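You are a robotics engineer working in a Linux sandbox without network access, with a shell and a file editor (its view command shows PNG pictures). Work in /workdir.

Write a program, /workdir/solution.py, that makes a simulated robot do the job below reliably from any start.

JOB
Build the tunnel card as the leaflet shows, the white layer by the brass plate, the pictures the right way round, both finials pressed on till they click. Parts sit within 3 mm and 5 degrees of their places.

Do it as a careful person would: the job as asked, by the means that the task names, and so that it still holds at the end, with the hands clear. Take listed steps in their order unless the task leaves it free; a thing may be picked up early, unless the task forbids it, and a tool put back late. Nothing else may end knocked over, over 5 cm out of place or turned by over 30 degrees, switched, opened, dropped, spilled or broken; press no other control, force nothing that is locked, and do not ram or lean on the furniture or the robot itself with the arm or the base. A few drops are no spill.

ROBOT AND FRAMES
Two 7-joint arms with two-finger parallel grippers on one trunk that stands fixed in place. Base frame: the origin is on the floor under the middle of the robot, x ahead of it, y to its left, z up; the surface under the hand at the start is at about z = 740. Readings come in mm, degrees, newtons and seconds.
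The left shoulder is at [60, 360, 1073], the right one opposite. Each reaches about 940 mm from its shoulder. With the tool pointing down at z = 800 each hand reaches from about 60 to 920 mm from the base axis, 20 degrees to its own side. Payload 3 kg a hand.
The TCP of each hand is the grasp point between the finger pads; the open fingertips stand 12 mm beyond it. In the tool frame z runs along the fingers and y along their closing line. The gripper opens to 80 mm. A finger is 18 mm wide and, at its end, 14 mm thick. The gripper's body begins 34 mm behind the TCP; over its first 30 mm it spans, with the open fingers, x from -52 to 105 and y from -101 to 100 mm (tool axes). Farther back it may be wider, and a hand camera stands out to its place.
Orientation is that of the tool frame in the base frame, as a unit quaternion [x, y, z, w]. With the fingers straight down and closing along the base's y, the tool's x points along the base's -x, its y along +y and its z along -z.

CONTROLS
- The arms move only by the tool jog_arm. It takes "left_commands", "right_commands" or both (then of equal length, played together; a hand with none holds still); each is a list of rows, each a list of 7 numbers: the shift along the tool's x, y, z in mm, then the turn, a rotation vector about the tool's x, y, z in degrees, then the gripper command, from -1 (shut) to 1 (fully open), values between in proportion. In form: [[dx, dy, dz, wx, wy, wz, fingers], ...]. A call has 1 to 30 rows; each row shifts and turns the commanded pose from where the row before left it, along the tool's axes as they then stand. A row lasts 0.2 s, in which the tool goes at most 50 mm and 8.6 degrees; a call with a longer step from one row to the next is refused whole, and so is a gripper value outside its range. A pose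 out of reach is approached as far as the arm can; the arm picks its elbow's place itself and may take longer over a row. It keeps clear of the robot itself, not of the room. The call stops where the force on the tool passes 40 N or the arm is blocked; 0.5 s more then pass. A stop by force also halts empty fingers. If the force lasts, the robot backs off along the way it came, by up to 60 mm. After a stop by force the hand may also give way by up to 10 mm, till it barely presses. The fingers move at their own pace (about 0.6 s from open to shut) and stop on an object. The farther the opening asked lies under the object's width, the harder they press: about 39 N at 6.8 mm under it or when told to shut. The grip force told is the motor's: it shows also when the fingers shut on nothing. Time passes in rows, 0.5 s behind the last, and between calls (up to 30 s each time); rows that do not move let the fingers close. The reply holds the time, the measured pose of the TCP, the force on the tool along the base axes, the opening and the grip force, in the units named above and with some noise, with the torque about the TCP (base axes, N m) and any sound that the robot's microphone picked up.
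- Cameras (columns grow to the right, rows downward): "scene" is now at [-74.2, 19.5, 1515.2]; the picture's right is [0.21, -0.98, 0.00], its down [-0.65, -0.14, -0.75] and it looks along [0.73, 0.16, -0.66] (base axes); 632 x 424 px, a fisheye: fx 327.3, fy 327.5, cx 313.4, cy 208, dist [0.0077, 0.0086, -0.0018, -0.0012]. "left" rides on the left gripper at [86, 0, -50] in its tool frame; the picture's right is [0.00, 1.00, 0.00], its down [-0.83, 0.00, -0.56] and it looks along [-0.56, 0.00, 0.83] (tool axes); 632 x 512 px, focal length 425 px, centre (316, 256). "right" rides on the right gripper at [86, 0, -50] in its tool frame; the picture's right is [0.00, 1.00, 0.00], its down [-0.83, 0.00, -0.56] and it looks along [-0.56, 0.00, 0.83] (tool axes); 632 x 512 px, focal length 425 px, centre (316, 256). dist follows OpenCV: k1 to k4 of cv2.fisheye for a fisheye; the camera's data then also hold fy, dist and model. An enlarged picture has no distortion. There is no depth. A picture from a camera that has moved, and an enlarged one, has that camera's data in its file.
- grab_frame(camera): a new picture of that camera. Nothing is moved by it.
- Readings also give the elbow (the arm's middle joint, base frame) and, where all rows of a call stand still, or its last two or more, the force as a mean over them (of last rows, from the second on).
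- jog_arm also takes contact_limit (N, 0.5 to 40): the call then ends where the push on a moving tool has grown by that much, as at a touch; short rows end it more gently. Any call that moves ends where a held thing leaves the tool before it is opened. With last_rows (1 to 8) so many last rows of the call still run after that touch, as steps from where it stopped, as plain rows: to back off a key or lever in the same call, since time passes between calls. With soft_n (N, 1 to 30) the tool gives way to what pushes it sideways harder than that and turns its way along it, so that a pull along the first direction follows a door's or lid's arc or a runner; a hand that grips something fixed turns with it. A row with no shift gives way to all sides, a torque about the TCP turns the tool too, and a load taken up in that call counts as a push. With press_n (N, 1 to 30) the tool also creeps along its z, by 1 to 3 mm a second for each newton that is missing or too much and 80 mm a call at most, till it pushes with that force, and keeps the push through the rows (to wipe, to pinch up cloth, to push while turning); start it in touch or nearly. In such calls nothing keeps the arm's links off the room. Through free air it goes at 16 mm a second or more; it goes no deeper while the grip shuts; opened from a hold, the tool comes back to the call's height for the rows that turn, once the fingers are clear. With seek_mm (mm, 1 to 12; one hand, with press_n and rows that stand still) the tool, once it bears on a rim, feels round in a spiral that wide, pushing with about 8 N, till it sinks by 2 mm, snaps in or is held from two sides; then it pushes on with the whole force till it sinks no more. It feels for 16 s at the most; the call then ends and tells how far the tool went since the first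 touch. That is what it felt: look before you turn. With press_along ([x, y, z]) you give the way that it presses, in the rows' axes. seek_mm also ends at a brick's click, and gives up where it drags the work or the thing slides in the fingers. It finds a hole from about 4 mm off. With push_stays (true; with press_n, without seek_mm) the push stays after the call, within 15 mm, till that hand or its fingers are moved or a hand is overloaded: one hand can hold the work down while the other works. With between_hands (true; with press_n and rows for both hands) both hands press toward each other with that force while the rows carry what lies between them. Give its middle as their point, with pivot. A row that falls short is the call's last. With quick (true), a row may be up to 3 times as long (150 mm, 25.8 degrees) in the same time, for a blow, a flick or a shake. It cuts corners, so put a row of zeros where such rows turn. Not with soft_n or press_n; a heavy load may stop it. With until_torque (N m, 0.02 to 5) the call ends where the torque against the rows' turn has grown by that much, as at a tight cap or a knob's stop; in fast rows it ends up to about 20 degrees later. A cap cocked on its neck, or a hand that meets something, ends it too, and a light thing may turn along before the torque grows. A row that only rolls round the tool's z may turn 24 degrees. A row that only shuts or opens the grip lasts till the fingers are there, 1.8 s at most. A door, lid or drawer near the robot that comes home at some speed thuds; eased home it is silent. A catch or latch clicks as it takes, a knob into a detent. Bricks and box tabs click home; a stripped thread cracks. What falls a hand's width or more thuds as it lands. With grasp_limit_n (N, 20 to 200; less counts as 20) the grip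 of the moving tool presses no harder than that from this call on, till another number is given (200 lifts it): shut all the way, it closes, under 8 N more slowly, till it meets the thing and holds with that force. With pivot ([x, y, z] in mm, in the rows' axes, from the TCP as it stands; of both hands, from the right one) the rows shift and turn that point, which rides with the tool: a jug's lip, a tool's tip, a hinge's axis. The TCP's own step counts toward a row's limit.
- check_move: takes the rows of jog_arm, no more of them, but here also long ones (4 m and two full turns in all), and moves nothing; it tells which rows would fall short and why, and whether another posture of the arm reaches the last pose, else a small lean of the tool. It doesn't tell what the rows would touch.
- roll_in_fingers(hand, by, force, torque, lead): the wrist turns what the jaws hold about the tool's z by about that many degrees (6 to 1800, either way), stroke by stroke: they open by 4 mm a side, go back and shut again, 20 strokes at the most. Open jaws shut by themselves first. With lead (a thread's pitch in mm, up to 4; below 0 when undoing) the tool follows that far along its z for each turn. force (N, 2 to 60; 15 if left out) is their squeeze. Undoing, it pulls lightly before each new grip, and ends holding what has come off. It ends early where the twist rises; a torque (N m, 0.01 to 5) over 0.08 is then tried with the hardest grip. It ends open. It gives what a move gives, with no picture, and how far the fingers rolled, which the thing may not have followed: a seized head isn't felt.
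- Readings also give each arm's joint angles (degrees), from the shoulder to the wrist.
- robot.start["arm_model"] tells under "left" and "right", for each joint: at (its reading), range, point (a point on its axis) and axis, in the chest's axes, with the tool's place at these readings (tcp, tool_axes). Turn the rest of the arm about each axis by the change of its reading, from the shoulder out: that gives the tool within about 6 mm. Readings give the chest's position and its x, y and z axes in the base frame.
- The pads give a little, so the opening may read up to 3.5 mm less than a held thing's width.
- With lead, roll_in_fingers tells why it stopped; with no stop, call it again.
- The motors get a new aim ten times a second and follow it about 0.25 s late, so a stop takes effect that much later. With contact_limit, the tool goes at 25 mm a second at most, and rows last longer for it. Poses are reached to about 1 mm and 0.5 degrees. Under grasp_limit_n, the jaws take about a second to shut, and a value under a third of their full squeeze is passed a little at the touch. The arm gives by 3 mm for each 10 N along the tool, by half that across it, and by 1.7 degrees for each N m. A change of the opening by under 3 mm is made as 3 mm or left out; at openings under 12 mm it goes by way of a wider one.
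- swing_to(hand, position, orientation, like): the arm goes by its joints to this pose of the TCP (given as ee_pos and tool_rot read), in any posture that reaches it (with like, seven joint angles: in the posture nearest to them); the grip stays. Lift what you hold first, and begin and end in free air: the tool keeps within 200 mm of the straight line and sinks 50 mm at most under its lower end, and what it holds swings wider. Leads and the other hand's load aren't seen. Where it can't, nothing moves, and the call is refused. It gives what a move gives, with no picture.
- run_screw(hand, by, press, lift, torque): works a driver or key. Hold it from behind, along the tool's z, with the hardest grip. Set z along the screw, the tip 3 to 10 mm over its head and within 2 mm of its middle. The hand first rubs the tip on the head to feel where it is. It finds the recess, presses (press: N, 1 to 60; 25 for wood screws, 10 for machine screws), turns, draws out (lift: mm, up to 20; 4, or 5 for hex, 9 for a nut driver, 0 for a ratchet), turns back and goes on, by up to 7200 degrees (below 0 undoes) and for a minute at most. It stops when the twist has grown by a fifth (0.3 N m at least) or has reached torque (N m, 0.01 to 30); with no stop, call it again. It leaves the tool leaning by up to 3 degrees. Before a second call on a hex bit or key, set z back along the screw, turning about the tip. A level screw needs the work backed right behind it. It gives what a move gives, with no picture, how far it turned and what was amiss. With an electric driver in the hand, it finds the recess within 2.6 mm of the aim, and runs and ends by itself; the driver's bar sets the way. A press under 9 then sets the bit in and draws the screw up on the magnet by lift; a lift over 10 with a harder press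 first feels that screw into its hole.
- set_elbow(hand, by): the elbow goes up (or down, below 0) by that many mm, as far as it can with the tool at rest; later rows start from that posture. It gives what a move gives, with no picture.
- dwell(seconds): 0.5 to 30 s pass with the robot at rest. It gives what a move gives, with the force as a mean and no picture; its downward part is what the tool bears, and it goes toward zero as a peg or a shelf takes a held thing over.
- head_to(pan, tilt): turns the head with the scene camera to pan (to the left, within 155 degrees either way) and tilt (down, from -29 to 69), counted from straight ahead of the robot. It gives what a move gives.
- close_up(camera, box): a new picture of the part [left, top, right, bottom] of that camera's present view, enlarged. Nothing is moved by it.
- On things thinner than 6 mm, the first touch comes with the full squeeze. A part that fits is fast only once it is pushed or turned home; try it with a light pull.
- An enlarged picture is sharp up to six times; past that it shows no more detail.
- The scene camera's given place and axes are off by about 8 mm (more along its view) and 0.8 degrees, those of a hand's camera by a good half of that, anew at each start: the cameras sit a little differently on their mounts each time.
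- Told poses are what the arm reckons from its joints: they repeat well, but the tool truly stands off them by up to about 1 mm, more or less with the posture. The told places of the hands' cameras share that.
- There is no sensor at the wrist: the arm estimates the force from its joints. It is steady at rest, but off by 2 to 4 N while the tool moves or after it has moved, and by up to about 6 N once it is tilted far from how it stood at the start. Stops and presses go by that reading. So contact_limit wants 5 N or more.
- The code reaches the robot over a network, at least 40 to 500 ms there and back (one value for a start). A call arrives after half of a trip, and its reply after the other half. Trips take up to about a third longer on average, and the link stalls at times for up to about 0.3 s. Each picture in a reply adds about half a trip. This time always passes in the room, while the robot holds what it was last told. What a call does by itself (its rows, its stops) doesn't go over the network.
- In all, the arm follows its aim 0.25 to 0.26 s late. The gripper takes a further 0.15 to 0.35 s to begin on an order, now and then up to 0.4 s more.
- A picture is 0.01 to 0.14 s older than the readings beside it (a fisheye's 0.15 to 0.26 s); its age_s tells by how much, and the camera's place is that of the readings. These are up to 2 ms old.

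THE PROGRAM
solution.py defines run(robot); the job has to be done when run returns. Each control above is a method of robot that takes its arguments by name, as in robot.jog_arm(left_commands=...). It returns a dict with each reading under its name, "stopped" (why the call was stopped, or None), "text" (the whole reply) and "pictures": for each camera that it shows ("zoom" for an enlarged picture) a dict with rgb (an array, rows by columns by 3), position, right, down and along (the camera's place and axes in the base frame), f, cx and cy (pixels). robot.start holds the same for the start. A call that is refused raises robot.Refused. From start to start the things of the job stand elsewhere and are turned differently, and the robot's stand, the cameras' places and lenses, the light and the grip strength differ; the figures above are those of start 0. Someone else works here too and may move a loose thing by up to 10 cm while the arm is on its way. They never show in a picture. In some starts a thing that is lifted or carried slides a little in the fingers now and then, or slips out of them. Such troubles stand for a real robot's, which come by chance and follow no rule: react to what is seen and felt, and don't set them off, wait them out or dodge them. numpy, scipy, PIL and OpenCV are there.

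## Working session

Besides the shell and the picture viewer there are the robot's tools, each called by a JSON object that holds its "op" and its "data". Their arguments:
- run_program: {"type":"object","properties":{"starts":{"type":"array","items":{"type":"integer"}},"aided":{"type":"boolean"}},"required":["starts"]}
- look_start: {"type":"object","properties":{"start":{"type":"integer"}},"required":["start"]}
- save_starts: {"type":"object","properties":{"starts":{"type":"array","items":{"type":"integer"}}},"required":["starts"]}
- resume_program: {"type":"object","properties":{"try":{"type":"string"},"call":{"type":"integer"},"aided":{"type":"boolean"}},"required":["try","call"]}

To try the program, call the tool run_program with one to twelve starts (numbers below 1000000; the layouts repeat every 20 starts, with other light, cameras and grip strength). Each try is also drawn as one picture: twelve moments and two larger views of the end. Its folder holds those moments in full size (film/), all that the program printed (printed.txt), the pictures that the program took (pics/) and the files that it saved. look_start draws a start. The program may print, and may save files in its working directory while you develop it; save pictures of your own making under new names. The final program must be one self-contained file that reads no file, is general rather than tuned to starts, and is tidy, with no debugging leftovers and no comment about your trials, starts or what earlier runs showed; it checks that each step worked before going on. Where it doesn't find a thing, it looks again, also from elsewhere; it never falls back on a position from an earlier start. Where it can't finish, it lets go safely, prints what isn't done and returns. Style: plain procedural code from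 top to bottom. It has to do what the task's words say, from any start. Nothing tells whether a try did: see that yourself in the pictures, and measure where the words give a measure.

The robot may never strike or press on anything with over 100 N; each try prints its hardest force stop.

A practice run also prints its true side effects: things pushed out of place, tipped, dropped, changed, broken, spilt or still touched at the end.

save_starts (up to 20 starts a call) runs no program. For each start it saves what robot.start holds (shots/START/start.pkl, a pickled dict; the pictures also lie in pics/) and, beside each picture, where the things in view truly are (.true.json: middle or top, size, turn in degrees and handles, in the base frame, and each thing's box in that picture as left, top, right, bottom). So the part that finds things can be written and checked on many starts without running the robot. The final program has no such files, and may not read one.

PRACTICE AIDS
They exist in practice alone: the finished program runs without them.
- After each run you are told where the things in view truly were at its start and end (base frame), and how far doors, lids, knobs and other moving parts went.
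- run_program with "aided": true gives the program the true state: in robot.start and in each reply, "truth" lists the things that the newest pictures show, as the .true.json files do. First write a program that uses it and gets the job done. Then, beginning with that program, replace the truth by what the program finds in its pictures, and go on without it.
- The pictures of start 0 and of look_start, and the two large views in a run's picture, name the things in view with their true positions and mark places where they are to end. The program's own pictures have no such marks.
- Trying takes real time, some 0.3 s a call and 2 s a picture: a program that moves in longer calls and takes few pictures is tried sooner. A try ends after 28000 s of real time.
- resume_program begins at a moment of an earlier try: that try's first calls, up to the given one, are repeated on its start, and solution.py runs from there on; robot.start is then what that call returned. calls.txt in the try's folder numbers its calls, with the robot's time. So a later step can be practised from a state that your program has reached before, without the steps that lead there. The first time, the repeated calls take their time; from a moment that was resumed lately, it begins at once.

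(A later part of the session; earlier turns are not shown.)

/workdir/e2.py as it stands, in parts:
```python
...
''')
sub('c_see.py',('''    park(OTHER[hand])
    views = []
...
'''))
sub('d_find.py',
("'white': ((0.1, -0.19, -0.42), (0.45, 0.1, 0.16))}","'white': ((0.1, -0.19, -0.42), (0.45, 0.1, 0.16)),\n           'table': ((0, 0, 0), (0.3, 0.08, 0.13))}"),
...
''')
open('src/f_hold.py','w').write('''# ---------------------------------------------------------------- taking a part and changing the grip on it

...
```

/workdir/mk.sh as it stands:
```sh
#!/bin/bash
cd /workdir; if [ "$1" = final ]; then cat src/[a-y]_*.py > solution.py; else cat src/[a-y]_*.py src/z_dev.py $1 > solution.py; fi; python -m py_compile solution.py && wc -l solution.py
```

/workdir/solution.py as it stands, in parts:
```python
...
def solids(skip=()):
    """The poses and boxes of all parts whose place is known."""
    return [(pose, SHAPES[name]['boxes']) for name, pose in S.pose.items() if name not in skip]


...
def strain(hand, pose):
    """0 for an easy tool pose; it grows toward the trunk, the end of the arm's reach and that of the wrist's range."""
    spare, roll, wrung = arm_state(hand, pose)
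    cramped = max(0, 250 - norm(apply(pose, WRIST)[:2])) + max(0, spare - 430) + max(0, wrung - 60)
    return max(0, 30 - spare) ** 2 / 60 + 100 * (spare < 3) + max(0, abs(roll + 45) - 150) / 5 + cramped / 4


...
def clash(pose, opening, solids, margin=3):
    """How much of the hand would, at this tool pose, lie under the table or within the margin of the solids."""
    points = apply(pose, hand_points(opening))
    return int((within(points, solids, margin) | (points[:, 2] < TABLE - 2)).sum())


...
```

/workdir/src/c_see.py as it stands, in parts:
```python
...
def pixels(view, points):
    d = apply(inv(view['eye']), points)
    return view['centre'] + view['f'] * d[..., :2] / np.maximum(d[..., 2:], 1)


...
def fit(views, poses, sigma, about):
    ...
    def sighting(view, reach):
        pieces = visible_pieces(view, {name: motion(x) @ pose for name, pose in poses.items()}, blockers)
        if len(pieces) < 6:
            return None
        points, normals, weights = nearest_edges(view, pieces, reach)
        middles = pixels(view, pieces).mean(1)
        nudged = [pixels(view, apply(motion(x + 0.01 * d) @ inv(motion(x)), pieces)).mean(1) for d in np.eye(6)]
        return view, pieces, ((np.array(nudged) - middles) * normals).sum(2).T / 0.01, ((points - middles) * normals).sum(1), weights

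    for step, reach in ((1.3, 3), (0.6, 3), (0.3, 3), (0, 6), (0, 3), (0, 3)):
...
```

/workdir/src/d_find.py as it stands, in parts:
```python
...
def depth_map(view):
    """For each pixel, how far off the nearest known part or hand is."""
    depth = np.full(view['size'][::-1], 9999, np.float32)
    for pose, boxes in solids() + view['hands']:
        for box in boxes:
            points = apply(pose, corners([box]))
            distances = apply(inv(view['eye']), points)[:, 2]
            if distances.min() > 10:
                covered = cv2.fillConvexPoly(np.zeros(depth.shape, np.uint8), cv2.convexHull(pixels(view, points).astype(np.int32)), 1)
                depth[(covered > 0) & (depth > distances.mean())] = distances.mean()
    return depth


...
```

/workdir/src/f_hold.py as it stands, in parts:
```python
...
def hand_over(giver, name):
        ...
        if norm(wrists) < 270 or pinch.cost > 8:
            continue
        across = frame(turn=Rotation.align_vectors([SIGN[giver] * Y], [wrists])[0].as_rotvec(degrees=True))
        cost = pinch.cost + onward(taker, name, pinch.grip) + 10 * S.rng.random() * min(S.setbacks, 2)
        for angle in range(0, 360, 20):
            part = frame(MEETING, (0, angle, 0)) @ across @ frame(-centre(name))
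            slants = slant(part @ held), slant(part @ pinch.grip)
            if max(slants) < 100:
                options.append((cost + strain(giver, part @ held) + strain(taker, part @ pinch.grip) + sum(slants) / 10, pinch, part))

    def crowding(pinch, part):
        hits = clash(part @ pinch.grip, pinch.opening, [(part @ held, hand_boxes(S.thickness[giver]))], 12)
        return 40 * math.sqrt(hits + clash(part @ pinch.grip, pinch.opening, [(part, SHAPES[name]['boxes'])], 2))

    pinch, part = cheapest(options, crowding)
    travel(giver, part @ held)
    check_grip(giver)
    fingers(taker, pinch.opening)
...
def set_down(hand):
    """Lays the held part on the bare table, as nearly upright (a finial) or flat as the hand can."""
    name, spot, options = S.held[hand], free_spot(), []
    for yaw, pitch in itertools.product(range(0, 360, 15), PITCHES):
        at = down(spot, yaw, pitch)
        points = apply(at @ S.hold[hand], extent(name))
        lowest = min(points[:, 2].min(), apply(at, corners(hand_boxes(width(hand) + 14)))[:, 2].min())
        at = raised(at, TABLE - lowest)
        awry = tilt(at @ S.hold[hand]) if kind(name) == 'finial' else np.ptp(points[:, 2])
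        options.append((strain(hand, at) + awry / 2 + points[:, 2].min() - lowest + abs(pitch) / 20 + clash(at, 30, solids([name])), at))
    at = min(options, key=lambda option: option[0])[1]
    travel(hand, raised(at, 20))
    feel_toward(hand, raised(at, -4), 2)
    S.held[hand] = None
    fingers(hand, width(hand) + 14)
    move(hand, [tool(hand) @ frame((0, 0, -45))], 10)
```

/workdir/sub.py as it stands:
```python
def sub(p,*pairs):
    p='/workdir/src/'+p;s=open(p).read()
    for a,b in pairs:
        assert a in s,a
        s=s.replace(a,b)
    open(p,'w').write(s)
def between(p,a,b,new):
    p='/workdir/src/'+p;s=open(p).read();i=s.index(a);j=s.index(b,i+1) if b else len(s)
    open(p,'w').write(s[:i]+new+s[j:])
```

```bash
cd /workdir && python - <<'E'
from sub import *
sub('c_see.py',("""        return view, pieces, ((np.array(nudged) - middles) * normals).sum(2).T / 0.01, ((points - middles) * normals).sum(1), weights
""","""        slopes = ((np.array(nudged) - middles) * normals).sum(2).T / 0.01
        return view, pieces, slopes, ((points - middles) * normals).sum(1), weights
"""))
sub('d_find.py',("""                covered = cv2.fillConvexPoly(np.zeros(depth.shape, np.uint8), cv2.convexHull(pixels(view, points).astype(np.int32)), 1)
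""","""                hull = cv2.convexHull(pixels(view, points).astype(np.int32))
                covered = cv2.fillConvexPoly(np.zeros(depth.shape, np.uint8), hull, 1)
"""))
sub('f_hold.py',("""                options.append((cost + strain(giver, part @ held) + strain(taker, part @ pinch.grip) + sum(slants) / 10, pinch, part))
""","""                effort = strain(giver, part @ held) + strain(taker, part @ pinch.grip)
                options.append((cost + effort + sum(slants) / 10, pinch, part))
"""),("""        options.append((strain(hand, at) + awry / 2 + points[:, 2].min() - lowest + abs(pitch) / 20 + clash(at, 30, solids([name])), at))
""","""        fall = points[:, 2].min() - lowest
        options.append((strain(hand, at) + awry / 2 + fall + abs(pitch) / 20 + clash(at, 30, solids([name])), at))
"""))
E
./mk.sh final; cp solution.py bak/solution_030.py; rm -r bak/src_030; cp -r src bak/src_030
```

```text
1568 solution.py
```

{"op": "run_program", "data": {"starts": [300,301,303,306,308,312,313,316,317,318]}}

```text
start 300: the program ran to its end; ended at 838 s after 403 calls; force stops 0; side effects: none; picture: runs/030_start300/film.png
truly, at the start (base frame, mm): tunnel card plinth middle [680.0, 22.0, 750.0], turned -28.0 degrees; yellow sky layer middle [668.0, 206.0, 791.0], turned -88.0 degrees; purple cliff layer middle [794.0, 211.0, 791.0], turned -88.0 degrees; red boat layer middle [585.0, 203.0, 791.0], turned -88.0 degrees; blue wave layer middle [710.0, 208.0, 791.0], turned -88.0 degrees; green dune layer middle [628.0, 205.0, 791.0], turned -88.0 degrees; white window layer middle [750.0, 210.0, 791.0], turned -88.0 degrees; grooved side middle [821.0, -132.0, 806.0], turned -81.0 degrees; grooved side middle [833.0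, -211.0, 806.0], turned -81.0 degrees; top bar middle [683.0, -195.0, 760.0], turned -81.0 degrees; blue finial middle [736.0, -162.0, 756.0], turned -81.0 degrees; blue finial middle [766.0, -191.0, 756.0], turned 79.0 degrees; number five card middle [658.0, -353.0, 762.0], turned -90.0 degrees; frame rest middle [760.0, -182.0, 750.0], turned -81.0 degrees; number eight card middle [744.0, -353.0, 762.0], turned -90.0 degrees; card rest middle [750.0, -410.0, 748.0], turned -90.0 degrees
truly, at the end (base frame, mm): tunnel card plinth middle [680.0, 22.0, 750.0], turned -28.0 degrees; yellow sky layer middle [697.0, 53.0, 802.0], turned -27.0 degrees; purple cliff layer middle [690.0, 41.0, 802.0], turned -28.0 degrees; red boat layer middle [684.0, 28.0, 802.0], turned -28.0 degrees; blue wave layer middle [677.0, 16.0, 802.0], turned -28.0 degrees; green dune layer middle [671.0, 4.0, 802.0], turned -28.0 degrees; white window layer middle [664.0, -9.0, 802.0], turned -27.0 degrees; grooved side middle [625.0, 51.0, 805.0], turned -28.0 degrees; grooved side middle [735.0, -6.0, 805.0], turned 152.0 degrees; top bar middle [680.0, 23.0, 851.0], turned -27.0 degrees; blue finial middle [623.0, 53.0, 862.0], turned -106.0 degrees; blue finial middle [738.0, -7.0, 862.0], turned 108.0 degrees; number nine card middle [658.0, -465.0, 762.0], turned -90.0 degrees; number five card middle [658.0, -353.0, 762.0], turned -90.0 degrees; number three card middle [744.0, -465.0, 762.0], turned -90.0 degrees; card rest middle [750.0, -410.0, 748.0], turned -90.0 degrees
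The card is built.

start 301: the program ran to its end; ended at 636 s after 340 calls; force stops 0; side effects: none; picture: runs/030_start301/film.png
truly, at the start (base frame, mm): tunnel card plinth middle [678.0, -40.0, 750.0], turned 36.0 degrees; yellow sky layer middle [694.0, 156.0, 791.0], turned -85.0 degrees; purple cliff layer middle [819.0, 166.0, 791.0], turned -85.0 degrees; red boat layer middle [610.0, 149.0, 791.0], turned -85.0 degrees; blue wave layer middle [735.0, 160.0, 791.0], turned -85.0 degrees; green dune layer middle [653.0, 153.0, 791.0], turned -85.0 degrees; white window layer middle [775.0, 163.0, 791.0], turned -85.0 degrees; grooved side middle [818.0, -195.0, 806.0], turned -90.0 degrees; grooved side middle [818.0, -275.0, 806.0], turned -90.0 degrees; top bar middle [672.0, -234.0, 760.0], turned -90.0 degrees; blue finial middle [730.0, -210.0, 756.0], turned -90.0 degrees; blue finial middle [743.0, -328.0, 747.0], turned 47.0 degrees; number five card middle [658.0, -403.0, 762.0], turned -90.0 degrees; frame rest middle [750.0, -234.0, 750.0], turned -90.0 degrees; number eight card middle [744.0, -403.0, 762.0], turned -90.0 degrees; layer stand middle [715.0, 158.0, 751.0], turned -85.0 degrees
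truly, at the end (base frame, mm): tunnel card plinth middle [679.0, -40.0, 750.0], turned 36.0 degrees; yellow sky layer middle [658.0, -11.0, 802.0], turned 36.0 degrees; purple cliff layer middle [667.0, -22.0, 802.0], turned 36.0 degrees; red boat layer middle [675.0, -34.0, 802.0], turned 36.0 degrees; blue wave layer middle [683.0, -45.0, 802.0], turned 36.0 degrees; green dune layer middle [691.0, -57.0, 802.0], turned 36.0 degrees; white window layer middle [699.0, -68.0, 802.0], turned 36.0 degrees; grooved side middle [629.0, -76.0, 805.0], turned 36.0 degrees; grooved side middle [729.0, -3.0, 805.0], turned -144.0 degrees; top bar middle [679.0, -39.0, 851.0], turned 36.0 degrees; blue finial middle [627.0, -77.0, 862.0], turned -55.0 degrees; blue finial middle [731.0, -2.0, 862.0], turned 82.0 degrees; number nine card middle [658.0, -515.0, 762.0], turned -90.0 degrees; number five card middle [658.0, -403.0, 762.0], turned -90.0 degrees; number three card middle [744.0, -515.0, 762.0], turned -90.0 degrees; number eight card middle [744.0, -403.0, 762.0], turned -90.0 degrees
The card is built.

start 303: the program ran to its end; ended at 755 s after 373 calls; force stops 0; side effects: none; picture: runs/030_start303/film.png
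truly, at the start (base frame, mm): tunnel card plinth middle [417.0, 45.0, 750.0], turned 177.0 degrees; yellow sky layer middle [578.0, 207.0, 791.0], turned -90.0 degrees; purple cliff layer middle [704.0, 207.0, 791.0], turned -90.0 degrees; red boat layer middle [494.0, 207.0, 791.0], turned -90.0 degrees; blue wave layer middle [620.0, 207.0, 791.0], turned -90.0 degrees; green dune layer middle [537.0, 207.0, 791.0], turned -90.0 degrees; white window layer middle [659.0, 207.0, 791.0], turned -90.0 degrees; grooved side middle [654.0, -125.0, 806.0], turned -96.0 degrees; grooved side middle [646.0, -205.0, 806.0], turned -96.0 degrees; top bar middle [505.0, -150.0, 760.0], turned -96.0 degrees; blue finial middle [584.0, -149.0, 756.0], turned -114.0 degrees; blue finial middle [606.0, -280.0, 747.0], turned -14.0 degrees; frame rest middle [583.0, -158.0, 750.0], turned -96.0 degrees; tunnel card leaflet middle [864.0, -48.0, 873.0], turned -96.0 degrees; layer stand middle [599.0, 207.0, 751.0], turned -90.0 degrees; number eight card middle [644.0, -353.0, 762.0], turned -90.0 degrees
truly, at the end (base frame, mm): tunnel card plinth middle [417.0, 42.0, 750.0], turned 175.0 degrees; yellow sky layer middle [414.0, 7.0, 802.0], turned 175.0 degrees; purple cliff layer middle [415.0, 21.0, 802.0], turned 175.0 degrees; red boat layer middle [416.0, 35.0, 802.0], turned 175.0 degrees; blue wave layer middle [417.0, 48.0, 802.0], turned 175.0 degrees; green dune layer middle [419.0, 63.0, 802.0], turned 175.0 degrees; white window layer middle [420.0, 76.0, 802.0], turned 175.0 degrees; grooved side middle [478.0, 37.0, 805.0], turned 175.0 degrees; grooved side middle [355.0, 47.0, 805.0], turned -5.0 degrees; top bar middle [417.0, 41.0, 851.0], turned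 175.0 degrees; blue finial middle [481.0, 36.0, 862.0], turned 123.0 degrees; blue finial middle [353.0, 47.0, 862.0], turned 161.0 degrees; number nine card middle [558.0, -465.0, 762.0], turned -90.0 degrees; number three card middle [644.0, -465.0, 762.0], turned -90.0 degrees; number five card middle [558.0, -353.0, 762.0], turned -90.0 degrees; card rest middle [650.0, -409.0, 748.0], turned -90.0 degrees
Setback: the green layer is not seen in its place
The card is built.

start 306: the program ran to its end; ended at 877 s after 428 calls; force stops 0; side effects: none; picture: runs/030_start306/film.png
truly, at the start (base frame, mm): tunnel card plinth middle [441.0, -138.0, 750.0], turned -74.0 degrees; yellow sky layer middle [557.0, 131.0, 791.0], turned -86.0 degrees; purple cliff layer middle [682.0, 139.0, 791.0], turned -86.0 degrees; red boat layer middle [473.0, 125.0, 791.0], turned -86.0 degrees; blue wave layer middle [599.0, 134.0, 791.0], turned -86.0 degrees; green dune layer middle [516.0, 128.0, 791.0], turned -86.0 degrees; white window layer middle [638.0, 136.0, 791.0], turned -86.0 degrees; grooved side middle [734.0, -211.0, 806.0], turned -93.0 degrees; grooved side middle [729.0, -291.0, 806.0], turned -93.0 degrees; top bar middle [586.0, -242.0, 760.0], turned -93.0 degrees; blue finial middle [663.0, -163.0, 756.0], turned -26.0 degrees; blue finial middle [655.0, -321.0, 756.0], turned 87.0 degrees; number five card middle [558.0, -403.0, 762.0], turned -90.0 degrees; number eight card middle [644.0, -403.0, 762.0], turned -90.0 degrees; frame rest middle [664.0, -247.0, 750.0], turned -93.0 degrees; wish tag middle [712.0, -415.0, 758.0], turned -90.0 degrees
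truly, at the end (base frame, mm): tunnel card plinth middle [442.0, -138.0, 750.0], turned -74.0 degrees; yellow sky layer middle [477.0, -129.0, 802.0], turned -74.0 degrees; purple cliff layer middle [463.0, -133.0, 802.0], turned -74.0 degrees; red boat layer middle [450.0, -137.0, 802.0], turned -74.0 degrees; blue wave layer middle [436.0, -141.0, 802.0], turned -74.0 degrees; green dune layer middle [423.0, -145.0, 802.0], turned -74.0 degrees; white window layer middle [410.0, -148.0, 802.0], turned -74.0 degrees; grooved side middle [426.0, -79.0, 805.0], turned -74.0 degrees; grooved side middle [460.0, -198.0, 805.0], turned 106.0 degrees; top bar middle [444.0, -138.0, 851.0], turned -74.0 degrees; blue finial middle [461.0, -201.0, 862.0], turned -99.0 degrees; blue finial middle [425.0, -77.0, 862.0], turned 9.0 degrees; number nine card middle [558.0, -515.0, 762.0], turned -90.0 degrees; number five card middle [558.0, -403.0, 762.0], turned -90.0 degrees; number three card middle [644.0, -515.0, 762.0], turned -90.0 degrees; number eight card middle [644.0, -403.0, 762.0], turned -90.0 degrees
Setback: the blue layer is not seen in its place
The card is built.

start 308: the program ran to its end; ended at 1033 s after 493 calls; force stops 0; side effects: none; picture: runs/030_start308/film.png
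truly, at the start (base frame, mm): tunnel card plinth middle [673.0, 122.0, 750.0], turned -89.0 degrees; yellow sky layer middle [662.0, 303.0, 791.0], turned -84.0 degrees; purple cliff layer middle [787.0, 317.0, 791.0], turned -84.0 degrees; red boat layer middle [579.0, 295.0, 791.0], turned -84.0 degrees; blue wave layer middle [704.0, 308.0, 791.0], turned -84.0 degrees; green dune layer middle [622.0, 299.0, 791.0], turned -84.0 degrees; white window layer middle [743.0, 312.0, 791.0], turned -84.0 degrees; grooved side middle [744.0, -63.0, 806.0], turned -92.0 degrees; grooved side middle [741.0, -143.0, 806.0], turned -92.0 degrees; top bar middle [596.0, -98.0, 760.0], turned -92.0 degrees; blue finial middle [769.0, 84.0, 747.0], turned 94.0 degrees; blue finial middle [654.0, -124.0, 756.0], turned -92.0 degrees; layer stand middle [683.0, 306.0, 751.0], turned -84.0 degrees; frame rest middle [674.0, -100.0, 750.0], turned -92.0 degrees; number five card middle [608.0, -253.0, 762.0], turned -90.0 degrees; number eight card middle [694.0, -253.0, 762.0], turned -90.0 degrees
truly, at the end (base frame, mm): tunnel card plinth middle [673.0, 122.0, 750.0], turned -89.0 degrees; yellow sky layer middle [709.0, 123.0, 802.0], turned -88.0 degrees; purple cliff layer middle [695.0, 122.0, 802.0], turned -88.0 degrees; red boat layer middle [681.0, 122.0, 802.0], turned -88.0 degrees; blue wave layer middle [667.0, 122.0, 802.0], turned -88.0 degrees; green dune layer middle [653.0, 121.0, 802.0], turned -88.0 degrees; white window layer middle [639.0, 121.0, 802.0], turned -88.0 degrees; grooved side middle [676.0, 61.0, 805.0], turned 91.0 degrees; grooved side middle [672.0, 184.0, 805.0], turned -89.0 degrees; top bar middle [674.0, 123.0, 851.0], turned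 -88.0 degrees; blue finial middle [672.0, 187.0, 862.0], turned 7.0 degrees; blue finial middle [676.0, 58.0, 862.0], turned -180.0 degrees; number nine card middle [608.0, -365.0, 762.0], turned -90.0 degrees; number three card middle [694.0, -365.0, 762.0], turned -90.0 degrees; number five card middle [608.0, -253.0, 762.0], turned -90.0 degrees; layer stand middle [682.0, 306.0, 751.0], turned -84.0 degrees
Setback: the red layer went in askew
Setback: the red layer went in askew
Setback: the left arm stopped: stopped in row 13 (left hand): the held thing left the tool; the commanded pose is now the measured one
Setback: the left arm stopped: stopped in row 5 (left hand): the held thing left the tool; the commanded pose is now the measured one
Setback: the fingers did not get hold of the red layer
The card is built.

start 312: the program ran to its end; ended at 1022 s after 492 calls; force stops 0; side effects: none; picture: runs/030_start312/film.png
truly, at the start (base frame, mm): tunnel card plinth middle [583.0, -25.0, 750.0], turned -112.0 degrees; yellow sky layer middle [635.0, 161.0, 791.0], turned -92.0 degrees; purple cliff layer middle [761.0, 156.0, 791.0], turned -92.0 degrees; red boat layer middle [551.0, 164.0, 791.0], turned -92.0 degrees; blue wave layer middle [677.0, 159.0, 791.0], turned -92.0 degrees; green dune layer middle [595.0, 162.0, 791.0], turned -92.0 degrees; white window layer middle [717.0, 158.0, 791.0], turned -92.0 degrees; grooved side middle [773.0, -185.0, 806.0], turned -84.0 degrees; grooved side middle [782.0, -264.0, 806.0], turned -84.0 degrees; top bar middle [633.0, -240.0, 760.0], turned -84.0 degrees; blue finial middle [712.0, -274.0, 756.0], turned 79.0 degrees; blue finial middle [718.0, -348.0, 747.0],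 turned -98.0 degrees; frame rest middle [710.0, -232.0, 750.0], turned -84.0 degrees; layer stand middle [656.0, 160.0, 751.0], turned -92.0 degrees; number five card middle [608.0, -403.0, 762.0], turned -90.0 degrees; number eight card middle [694.0, -404.0, 762.0], turned -90.0 degrees
truly, at the end (base frame, mm): tunnel card plinth middle [583.0, -25.0, 750.0], turned -112.0 degrees; yellow sky layer middle [616.0, -37.0, 802.0], turned -112.0 degrees; purple cliff layer middle [603.0, -32.0, 802.0], turned -112.0 degrees; red boat layer middle [590.0, -27.0, 802.0], turned -112.0 degrees; blue wave layer middle [577.0, -22.0, 802.0], turned -112.0 degrees; green dune layer middle [564.0, -17.0, 802.0], turned -112.0 degrees; white window layer middle [551.0, -12.0, 802.0], turned -112.0 degrees; grooved side middle [606.0, 32.0, 805.0], turned -112.0 degrees; grooved side middle [560.0, -83.0, 805.0], turned 68.0 degrees; top bar middle [583.0, -25.0, 851.0], turned 67.0 degrees; blue finial middle [559.0, -85.0, 862.0], turned 28.0 degrees; blue finial middle [607.0, 34.0, 862.0], turned 101.0 degrees; number nine card middle [608.0, -516.0, 762.0], turned -90.0 degrees; number five card middle [609.0, -404.0, 762.0], turned -90.0 degrees; number three card middle [694.0, -516.0, 762.0], turned -90.0 degrees; number eight card middle [696.0, -403.0, 762.0], turned -90.0 degrees
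Setback: the fingers did not get hold of the first finial
Setback: the first finial is not where it was
The card is built.

start 313: the program ran to its end; ended at 919 s after 374 calls; force stops 0; side effects: none; picture: runs/030_start313/film.png
truly, at the start (base frame, mm): tunnel card plinth middle [534.0, 83.0, 750.0], turned 10.0 degrees; yellow sky layer middle [754.0, 263.0, 791.0], turned -88.0 degrees; purple cliff layer middle [880.0, 267.0, 791.0], turned -88.0 degrees; red boat layer middle [670.0, 261.0, 791.0], turned -88.0 degrees; blue wave layer middle [796.0, 264.0, 791.0], turned -88.0 degrees; green dune layer middle [713.0, 262.0, 791.0], turned -88.0 degrees; white window layer middle [835.0, 265.0, 791.0], turned -88.0 degrees; grooved side middle [807.0, -105.0, 806.0], turned -91.0 degrees; grooved side middle [806.0, -185.0, 806.0], turned -91.0 degrees; top bar middle [660.0, -143.0, 760.0], turned -91.0 degrees; blue finial middle [766.0, -27.0, 747.0], turned 31.0 degrees; blue finial middle [718.0, -168.0, 756.0], turned -91.0 degrees; number five card middle [658.0, -303.0, 762.0], turned -90.0 degrees; frame rest middle [738.0, -144.0, 750.0], turned -91.0 degrees; layer stand middle [775.0, 264.0, 751.0], turned -88.0 degrees; number eight card middle [744.0, -303.0, 762.0], turned -90.0 degrees
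truly, at the end (base frame, mm): tunnel card plinth middle [534.0, 83.0, 750.0], turned 10.0 degrees; yellow sky layer middle [528.0, 118.0, 802.0], turned 10.0 degrees; purple cliff layer middle [530.0, 105.0, 802.0], turned 10.0 degrees; red boat layer middle [533.0, 91.0, 802.0], turned 10.0 degrees; blue wave layer middle [535.0, 77.0, 802.0], turned 10.0 degrees; green dune layer middle [538.0, 63.0, 802.0], turned 10.0 degrees; white window layer middle [540.0, 50.0, 802.0], turned 10.0 degrees; grooved side middle [473.0, 74.0, 805.0], turned 10.0 degrees; grooved side middle [595.0, 94.0, 805.0], turned -170.0 degrees; top bar middle [533.0, 85.0, 851.0], turned 10.0 degrees; blue finial middle [470.0, 73.0, 862.0], turned 41.0 degrees; blue finial middle [597.0, 95.0, 862.0], turned -81.0 degrees; number nine card middle [658.0, -415.0, 762.0], turned -90.0 degrees; number three card middle [744.0, -415.0, 762.0], turned -90.0 degrees; number five card middle [658.0, -303.0, 762.0], turned -90.0 degrees; card rest middle [750.0, -360.0, 748.0], turned -90.0 degrees
The card is built.

start 316: the program ran to its end; ended at 654 s after 334 calls; force stops 0; side effects: none; picture: runs/030_start316/film.png
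truly, at the start (base frame, mm): tunnel card plinth middle [569.0, 45.0, 750.0], turned -180.0 degrees; yellow sky layer middle [616.0, 200.0, 791.0], turned -85.0 degrees; purple cliff layer middle [741.0, 210.0, 791.0], turned -85.0 degrees; red boat layer middle [532.0, 193.0, 791.0], turned -85.0 degrees; blue wave layer middle [657.0, 203.0, 791.0], turned -85.0 degrees; green dune layer middle [575.0, 196.0, 791.0], turned -85.0 degrees; white window layer middle [697.0, 206.0, 791.0], turned -85.0 degrees; grooved side middle [768.0, -126.0, 806.0], turned -104.0 degrees; grooved side middle [748.0, -203.0, 806.0], turned -104.0 degrees; top bar middle [617.0, -128.0, 760.0], turned -104.0 degrees; blue finial middle [679.0, -119.0, 756.0], turned -104.0 degrees; blue finial middle [667.0, -166.0, 756.0], turned -104.0 degrees; frame rest middle [692.0, -148.0, 750.0], turned -104.0 degrees; number five card middle [608.0, -353.0, 762.0], turned -90.0 degrees; layer stand middle [637.0, 201.0, 751.0], turned -85.0 degrees; number eight card middle [694.0, -353.0, 762.0], turned -90.0 degrees
truly, at the end (base frame, mm): tunnel card plinth middle [570.0, 45.0, 750.0], turned -180.0 degrees; yellow sky layer middle [570.0, 10.0, 802.0], turned -179.0 degrees; purple cliff layer middle [570.0, 23.0, 802.0], turned -179.0 degrees; red boat layer middle [570.0, 38.0, 802.0], turned -179.0 degrees; blue wave layer middle [570.0, 52.0, 802.0], turned -179.0 degrees; green dune layer middle [570.0, 66.0, 802.0], turned -179.0 degrees; white window layer middle [569.0, 79.0, 802.0], turned -179.0 degrees; grooved side middle [631.0, 45.0, 805.0], turned -180.0 degrees; grooved side middle [508.0, 44.0, 805.0], turned 1.0 degrees; top bar middle [569.0, 45.0, 851.0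], turned -179.0 degrees; blue finial middle [633.0, 45.0, 862.0], turned 105.0 degrees; blue finial middle [505.0, 44.0, 862.0], turned 106.0 degrees; number nine card middle [608.0, -465.0, 762.0], turned -90.0 degrees; number five card middle [608.0, -353.0, 762.0], turned -90.0 degrees; number three card middle [694.0, -465.0, 762.0], turned -90.0 degrees; card rest middle [700.0, -409.0, 748.0], turned -90.0 degrees
The card is built.

start 317: the program ran to its end; ended at 986 s after 446 calls; force stops 1, the hardest at 40 N; side effects: none; picture: runs/030_start317/film.png
truly, at the start (base frame, mm): tunnel card plinth middle [544.0, -1.0, 750.0], turned 170.0 degrees; yellow sky layer middle [578.0, 172.0, 791.0], turned -94.0 degrees; purple cliff layer middle [704.0, 162.0, 791.0], turned -94.0 degrees; red boat layer middle [494.0, 178.0, 791.0], turned -94.0 degrees; blue wave layer middle [620.0, 169.0, 791.0], turned -94.0 degrees; green dune layer middle [538.0, 175.0, 791.0], turned -94.0 degrees; white window layer middle [659.0, 166.0, 791.0], turned -94.0 degrees; grooved side middle [744.0, -136.0, 806.0], turned -84.0 degrees; grooved side middle [751.0, -216.0, 806.0], turned -84.0 degrees; top bar middle [602.0, -190.0, 760.0], turned -84.0 degrees; blue finial middle [668.0, -119.0, 756.0], turned 74.0 degrees; blue finial middle [669.0, -325.0, 747.0], turned -18.0 degrees; frame rest middle [680.0, -182.0, 750.0], turned -84.0 degrees; layer stand middle [599.0, 170.0, 751.0], turned -94.0 degrees; number five card middle [558.0, -403.0, 762.0], turned -90.0 degrees; number eight card middle [644.0, -403.0, 762.0], turned -90.0 degrees
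truly, at the end (base frame, mm): tunnel card plinth middle [445.0, 41.0, 754.0], turned -163.0 degrees; yellow sky layer middle [477.0, -58.0, 752.0], turned -150.0 degrees; purple cliff layer middle [369.0, 139.0, 766.0], turned 156.0 degrees; red boat layer middle [376.0, 122.0, 753.0], turned 135.0 degrees; blue wave layer middle [376.0, 123.0, 751.0], turned 135.0 degrees; green dune layer middle [377.0, 126.0, 744.0], turned -156.0 degrees; white window layer middle [383.0, 117.0, 741.0], turned -150.0 degrees; grooved side middle [456.0, -175.0, 796.0], turned -90.0 degrees; grooved side middle [507.0, 57.0, 806.0], turned -164.0 degrees; top bar middle [602.0, -190.0, 760.0], turned -84.0 degrees; blue finial middle [668.0, -119.0, 756.0], turned 74.0 degrees; blue finial middle [669.0, -325.0, 747.0], turned -18.0 degrees; number nine card middle [558.0, -515.0, 762.0], turned -90.0 degrees; number five card middle [558.0, -403.0, 762.0], turned -90.0 degrees; number three card middle [644.0, -515.0, 762.0], turned -90.0 degrees; number eight card middle [644.0, -403.0, 762.0], turned -90.0 degrees
Setback: the white layer did not go in
Setback: the white layer is not seen in its place
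Setback: the left arm stopped: stopped in row 11 (left hand): the held thing left the tool; the commanded pose is now the measured one
Setback: the fingers did not get hold of the second side
Setback: the fingers did not get hold of the second side
Setback: the card was not found
Setback: the fingers did not get hold of the second side
Setback: the right arm stopped: stopped in row 17 (right hand): the force on the tool passed its limit at 40 N (the readings are from after the stop); the commanded pose is now the measured one
Setback: the card does not look as it should
Not done: second side, green layer, white layer, top bar, first finial, second finial

start 318: the program ran to its end; ended at 663 s after 336 calls; force stops 0; side effects: none; picture: runs/030_start318/film.png
truly, at the start (base frame, mm): tunnel card plinth middle [703.0, 84.0, 750.0], turned 175.0 degrees; yellow sky layer middle [620.0, 248.0, 791.0], turned -88.0 degrees; purple cliff layer middle [746.0, 253.0, 791.0], turned -88.0 degrees; red boat layer middle [536.0, 245.0, 791.0], turned -88.0 degrees; blue wave layer middle [662.0, 250.0, 791.0], turned -88.0 degrees; green dune layer middle [580.0, 246.0, 791.0], turned -88.0 degrees; white window layer middle [702.0, 251.0, 791.0], turned -88.0 degrees; grooved side middle [728.0, -77.0, 806.0], turned -84.0 degrees; grooved side middle [736.0, -157.0, 806.0], turned -84.0 degrees; top bar middle [586.0, -132.0, 760.0], turned -84.0 degrees; blue finial middle [593.0, 90.0, 747.0], turned 3.0 degrees; blue finial middle [647.0, -150.0, 756.0], turned -84.0 degrees; frame rest middle [664.0, -124.0, 750.0], turned -84.0 degrees; layer stand middle [641.0, 249.0, 751.0], turned -88.0 degrees; number five card middle [558.0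, -303.0, 762.0], turned -90.0 degrees; number eight card middle [644.0, -303.0, 762.0], turned -90.0 degrees
truly, at the end (base frame, mm): tunnel card plinth middle [703.0, 84.0, 750.0], turned 175.0 degrees; yellow sky layer middle [701.0, 49.0, 802.0], turned 175.0 degrees; purple cliff layer middle [702.0, 63.0, 802.0], turned 175.0 degrees; red boat layer middle [704.0, 77.0, 802.0], turned 175.0 degrees; blue wave layer middle [705.0, 91.0, 802.0], turned 175.0 degrees; green dune layer middle [706.0, 105.0, 802.0], turned 175.0 degrees; white window layer middle [707.0, 118.0, 802.0], turned 175.0 degrees; grooved side middle [642.0, 89.0, 805.0], turned -5.0 degrees; grooved side middle [765.0, 78.0, 805.0], turned 175.0 degrees; top bar middle [704.0, 84.0, 851.0], turned 176.0 degrees; blue finial middle [767.0, 78.0, 862.0], turned -63.0 degrees; blue finial middle [640.0, 89.0, 862.0], turned 122.0 degrees; number nine card middle [558.0, -415.0, 762.0], turned -90.0 degrees; number three card middle [644.0, -415.0, 762.0], turned -90.0 degrees; number five card middle [558.0, -303.0, 762.0], turned -90.0 degrees; card rest middle [650.0, -359.0, 748.0], turned -90.0 degrees
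The card is built.
```

View /workdir/runs/030_start317/film.png

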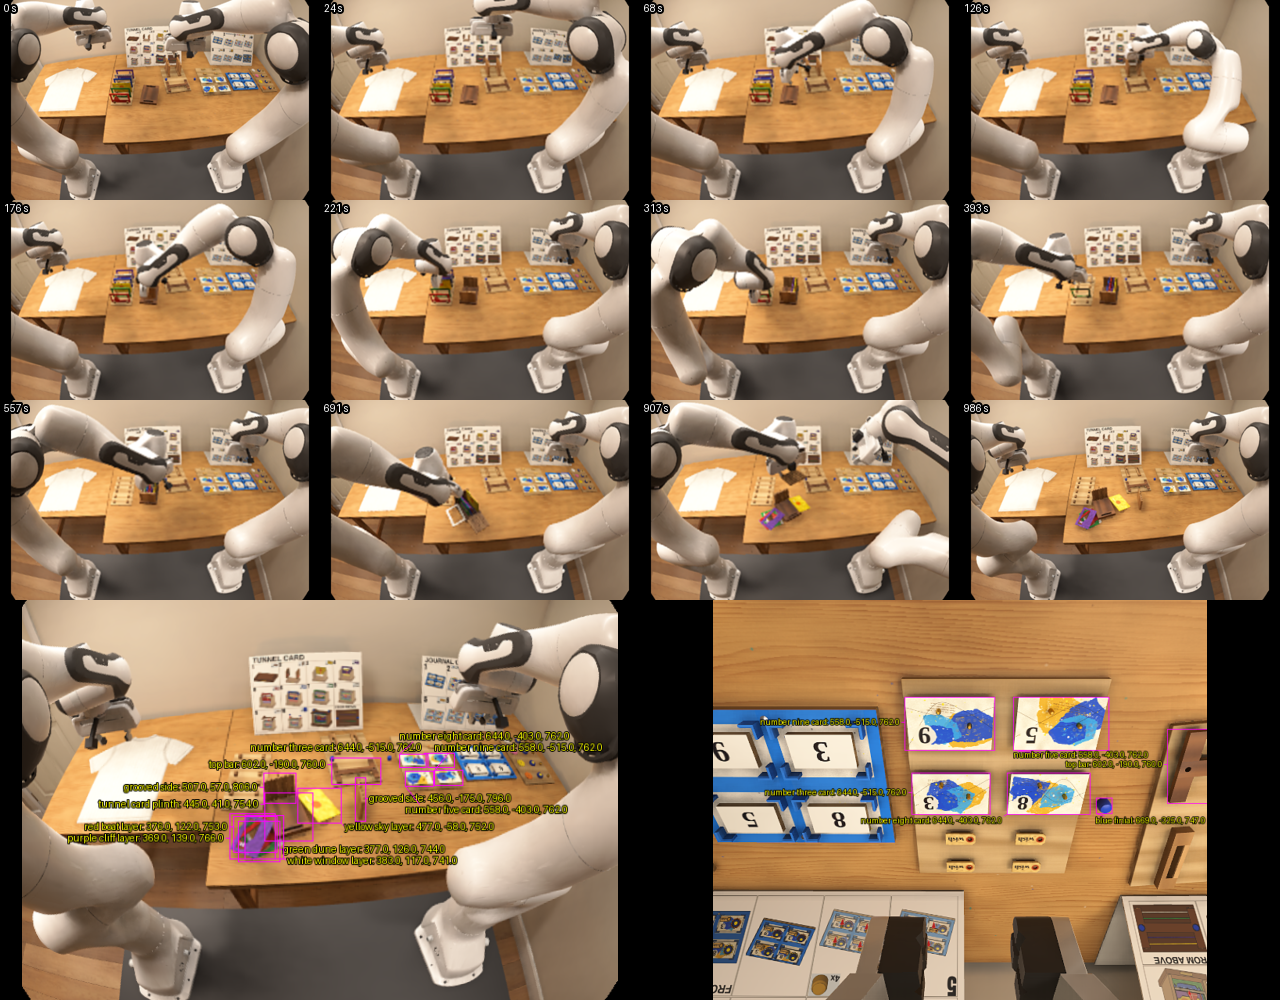

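```bash
cd /workdir && ls runs/030_start317 runs/030_start317/film && ls runs/030_start317/pics | grep png | tr '\n' ' ' | cut -c1-3000; echo; sed -n 230,446p runs/030_start317/calls.txt | awk '{printf "%s:%s:%s ", $1,$2,substr($4,1,3)}'; cat pm.py pm2.py
```

```text
runs/030_start317:
calls.txt
film
film.png
pics
printed.txt
solution.py

runs/030_start317/film:
00_0s.png
01_24s.png
02_68s.png
03_126s.png
04_176s.png
05_221s.png
06_313s.png
07_393s.png
08_557s.png
09_691s.png
10_907s.png
11_986s.png
000_left.png 000_right.png 000_scene.png 004_left.png 006_left.png 009_left.png 011_left.png 015_right.png 018_right.png 020_right.png 023_right.png 027_zoom.png 030_zoom.png 032_zoom.png 035_zoom.png 039_zoom.png 041_zoom.png 044_zoom.png 046_zoom.png 049_zoom.png 051_zoom.png 057_zoom.png 066_zoom.png 067_zoom.png 069_zoom.png 070_zoom.png 073_zoom.png 074_zoom.png 078_zoom.png 079_zoom.png 083_zoom.png 085_zoom.png 089_zoom.png 097_zoom.png 098_zoom.png 100_zoom.png 101_zoom.png 104_zoom.png 105_zoom.png 108_zoom.png 109_zoom.png 113_zoom.png 115_zoom.png 119_zoom.png 127_zoom.png 128_zoom.png 130_zoom.png 131_zoom.png 134_zoom.png 135_zoom.png 138_zoom.png 139_zoom.png 143_zoom.png 145_zoom.png 148_zoom.png 156_zoom.png 157_zoom.png 159_zoom.png 160_zoom.png 163_zoom.png 164_zoom.png 166_zoom.png 167_zoom.png 170_zoom.png 171_zoom.png 175_zoom.png 177_zoom.png 180_zoom.png 188_zoom.png 189_zoom.png 191_zoom.png 192_zoom.png 195_zoom.png 196_zoom.png 199_zoom.png 200_zoom.png 203_zoom.png 206_zoom.png 209_zoom.png 217_zoom.png 218_zoom.png 220_zoom.png 221_zoom.png 223_zoom.png 224_zoom.png 227_zoom.png 228_zoom.png 232_zoom.png 234_zoom.png 237_zoom.png 245_zoom.png 246_zoom.png 248_zoom.png 249_zoom.png 251_zoom.png 252_zoom.png 255_zoom.png 256_zoom.png 260_zoom.png 262_zoom.png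 265_zoom.png 272_zoom.png 274_zoom.png 276_zoom.png 277_zoom.png 282_left.png 284_zoom.png 286_zoom.png 291_zoom.png 292_zoom.png 294_zoom.png 295_zoom.png 297_zoom.png 298_zoom.png 300_zoom.png 301_zoom.png 304_zoom.png 305_zoom.png 310_zoom.png 312_zoom.png 314_zoom.png 317_zoom.png 320_zoom.png 323_zoom.png 332_zoom.png 335_zoom.png 338_left.png 340_left.png 342_left.png 344_left.png 348_right.png 350_right.png 352_right.png 355_right.png 359_zoom.png 361_zoom.png 364_zoom.png 370_zoom.png 372_zoom.png 376_zoom.png 382_zoom.png 384_zoom.png 386_zoom.png 391_left.png 393_left.png 395_left.png 397_left.png 400_right.png 402_right.png 404_right.png 406_right.png 408_zoom.png 411_zoom.png 413_zoom.png 416_zoom.png 418_zoom.png 421_zoom.png 427_left.png 429_left.png 432_left.png 434_left.png 437_right.png 439_right.png 441_right.png 443_right.png 446_zoom.png 448_zoom.png 452_zoom.png 454_zoom.png 458_zoom.png 464_left.png 467_zoom.png 469_zoom.png 474_zoom.png 476_zoom.png 487_zoom.png 488_zoom.png 

230:450.9:jog 231:452.7:jog 232:454.6:jog 233:456.2:jog 234:460.5:jog 235:463.9:jog 236:464.0:clo 237:464.6:clo 238:467.0:jog 239:467.1:clo 240:467.7:clo 241:473.1:jog 242:474.2:jog 243:477.4:jog 244:479.9:jog 245:480.1:gra 246:483.5:jog 247:483.7:clo 248:486.8:jog 249:486.9:clo 250:497.0:jog 251:498.8:jog 252:502.2:jog 253:502.4:clo 254:502.9:clo 255:505.1:jog 256:505.4:clo 257:505.9:clo 258:507.4:jog 259:507.6:clo 260:508.1:clo 261:513.6:jog 262:513.8:clo 263:514.3:clo 264:516.9:jog 265:518.6:jog 266:518.8:clo 267:519.4:clo 268:526.3:jog 269:528.8:swi 270:531.6:jog 271:531.7:clo 272:535.2:jog 273:535.3:clo 274:540.7:jog 275:540.8:clo 276:549.3:jog 277:553.3:jog 278:553.4:clo 279:557.5:jog 280:557.6:clo 281:564.4:jog 282:567.4:jog 283:567.6:clo 284:569.0:jog 285:570.9:jog 286:572.7:jog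 287:574.4:jog 288:577.4:jog 289:578.5:jog 290:580.4:jog 291:583.3:jog 292:583.5:clo 293:587.1:jog 294:587.2:clo 295:592.1:jog 296:594.8:jog 297:594.9:gra 298:597.7:jog 299:597.9:gra 300:600.6:jog 301:600.8:gra 302:603.4:jog 303:603.5:gra 304:605.9:jog 305:609.4:jog 306:612.7:jog 307:612.8:gra 308:615.2:jog 309:615.4:gra 310:617.9:jog 311:618.1:gra 312:620.5:jog 313:620.6:gra 314:654.0:jog 315:657.9:jog 316:658.1:clo 317:661.3:jog 318:661.5:clo 319:664.8:jog 320:670.8:jog 321:671.0:clo 322:672.4:jog 323:674.1:jog 324:675.5:jog 325:682.4:jog 326:684.4:jog 327:684.5:clo 328:687.4:jog 329:687.6:clo 330:691.0:jog 331:696.6:jog 332:696.8:clo 333:698.2:jog 334:700.0:jog 335:701.5:jog 336:706.1:jog 337:710.2:jog 338:710.3:clo 339:713.4:jog 340:713.6:clo 341:718.5:jog 342:718.6:clo 343:722.0:jog 344:726.3:jog 345:729.6:jog 346:729.7:gra 347:732.3:jog 348:732.4:gra 349:735.0:jog 350:735.1:gra 351:737.5:jog 352:737.6:gra 353:741.2:jog 354:744.5:jog 355:744.6:gra 356:747.0:jog 357:747.1:gra 358:750.1:jog 359:750.2:gra 360:752.8:jog 361:752.9:gra 362:765.8:jog 363:766.0:clo 364:770.5:jog 365:770.6:clo 366:777.1:jog 367:777.2:clo 368:782.7:jog 369:786.4:jog 370:786.6:clo 371:789.4:jog 372:789.6:clo 373:793.3:jog 374:796.6:jog 375:796.7:clo 376:798.2:jog 377:799.7:jog 378:801.2:jog 379:803.4:jog 380:806.3:jog 381:806.4:gra 382:809.0:jog 383:809.1:gra 384:811.5:jog 385:811.6:gra 386:814.0:jog 387:814.1:gra 388:817.5:jog 389:820.9:jog 390:821.1:gra 391:823.4:jog 392:823.6:gra 393:826.1:jog 394:826.3:gra 395:828.6:jog 396:828.8:gra 397:860.4:jog 398:860.6:clo 399:865.4:jog 400:865.6:clo 401:869.5:jog 402:873.6:jog 403:875.7:jog 404:875.9:clo 405:879.1:jog 406:879.3:clo 407:883.1:jog 408:887.5:jog 409:893.4:jog 410:893.6:clo 411:895.0:jog 412:896.9:jog 413:898.7:jog 414:900.4:jog 415:903.7:jog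 416:903.9:gra 417:907.5:jog 418:907.6:clo 419:910.1:jog 420:910.2:clo 421:920.6:jog 422:924.1:jog 423:925.9:jog 424:932.0:jog 425:932.1:clo 426:934.2:jog 427:934.3:clo 428:935.7:jog 429:937.6:jog 430:939.5:jog 431:941.1:jog 432:943.2:jog 433:946.8:jog 434:952.9:jog 435:957.5:jog 436:962.5:jog 437:962.7:clo 438:963.1:clo 439:964.4:jog 440:969.2:jog 441:970.3:jog 442:975.3:jog 443:978.5:jog 444:980.4:jog 445:982.2:jog 446:985.7:jog # pm.py run from to cols scale : montage of pics/ by index in the sorted list
import sys,glob,cv2,numpy as np,os
r,a,b,cols,sc=sys.argv[1],int(sys.argv[2]),int(sys.argv[3]),int(sys.argv[4]),float(sys.argv[5])
F=sorted(glob.glob(f'runs/{r}/pics/*.png'),key=lambda f:int(os.path.basename(f).split('_')[0]));print(len(F));ims=[]
for i in range(a,min(b,len(F))):
    im=cv2.resize(cv2.imread(F[i])[::-1,::-1].copy(),(int(632*sc),int(512*sc)),interpolation=cv2.INTER_AREA);cv2.putText(im,f'{i} {os.path.basename(F[i])[:4]}',(4,16),0,0.5,(0,255,255),1);ims.append(im)
while len(ims)%cols: ims.append(0*ims[0])
cv2.imwrite('v/m.png',np.vstack([np.hstack(ims[i:i+cols]) for i in range(0,len(ims),cols)]))
import sys,glob,cv2,numpy as np,os
r,cols,sc=sys.argv[1],int(sys.argv[2]),float(sys.argv[3])
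F=sorted(glob.glob(f'runs/{r}/pics/*.png'),key=lambda f:int(os.path.basename(f).split('_')[0]));ims=[]
for i in map(int,sys.argv[4].split(',')):
    im=cv2.resize(cv2.imread(F[i])[::-1,::-1].copy(),(int(632*sc),int(512*sc)),interpolation=cv2.INTER_AREA);cv2.putText(im,f'{i} {os.path.basename(F[i])[:4]}',(4,16),0,0.5,(0,255,255),1);ims.append(im)
while len(ims)%cols: ims.append(0*ims[0])
cv2.imwrite('v/m.png',np.vstack([np.hstack(ims[i:i+cols]) for i in range(0,len(ims),cols)]))
```

```bash
cd /workdir && cat > pm3.py <<'E'
# pm3.py run lo hi cols scale : montage of pics by file number
import sys,glob,cv2,numpy as np,os
r,lo,hi,cols,sc=sys.argv[1],int(sys.argv[2]),int(sys.argv[3]),int(sys.argv[4]),float(sys.argv[5])
F=sorted(glob.glob(f'runs/{r}/pics/*.png'),key=lambda f:int(os.path.basename(f).split('_')[0]));ims=[]
for f in F:
    n=int(os.path.basename(f).split('_')[0])
    if lo<=n<=hi:
        im=cv2.resize(cv2.imread(f)[::-1,::-1].copy(),(int(632*sc),int(512*sc)),interpolation=cv2.INTER_AREA);cv2.putText(im,f'{n}',(4,16),0,0.5,(0,255,255),1);ims.append(im)
while len(ims)%cols: ims.append(0*ims[0])
cv2.imwrite('v/m.png',np.vstack([np.hstack(ims[i:i+cols]) for i in range(0,len(ims),cols)]))
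E
python pm3.py 030_start317 260 335 5 0.5
```

```text
(no output)
```

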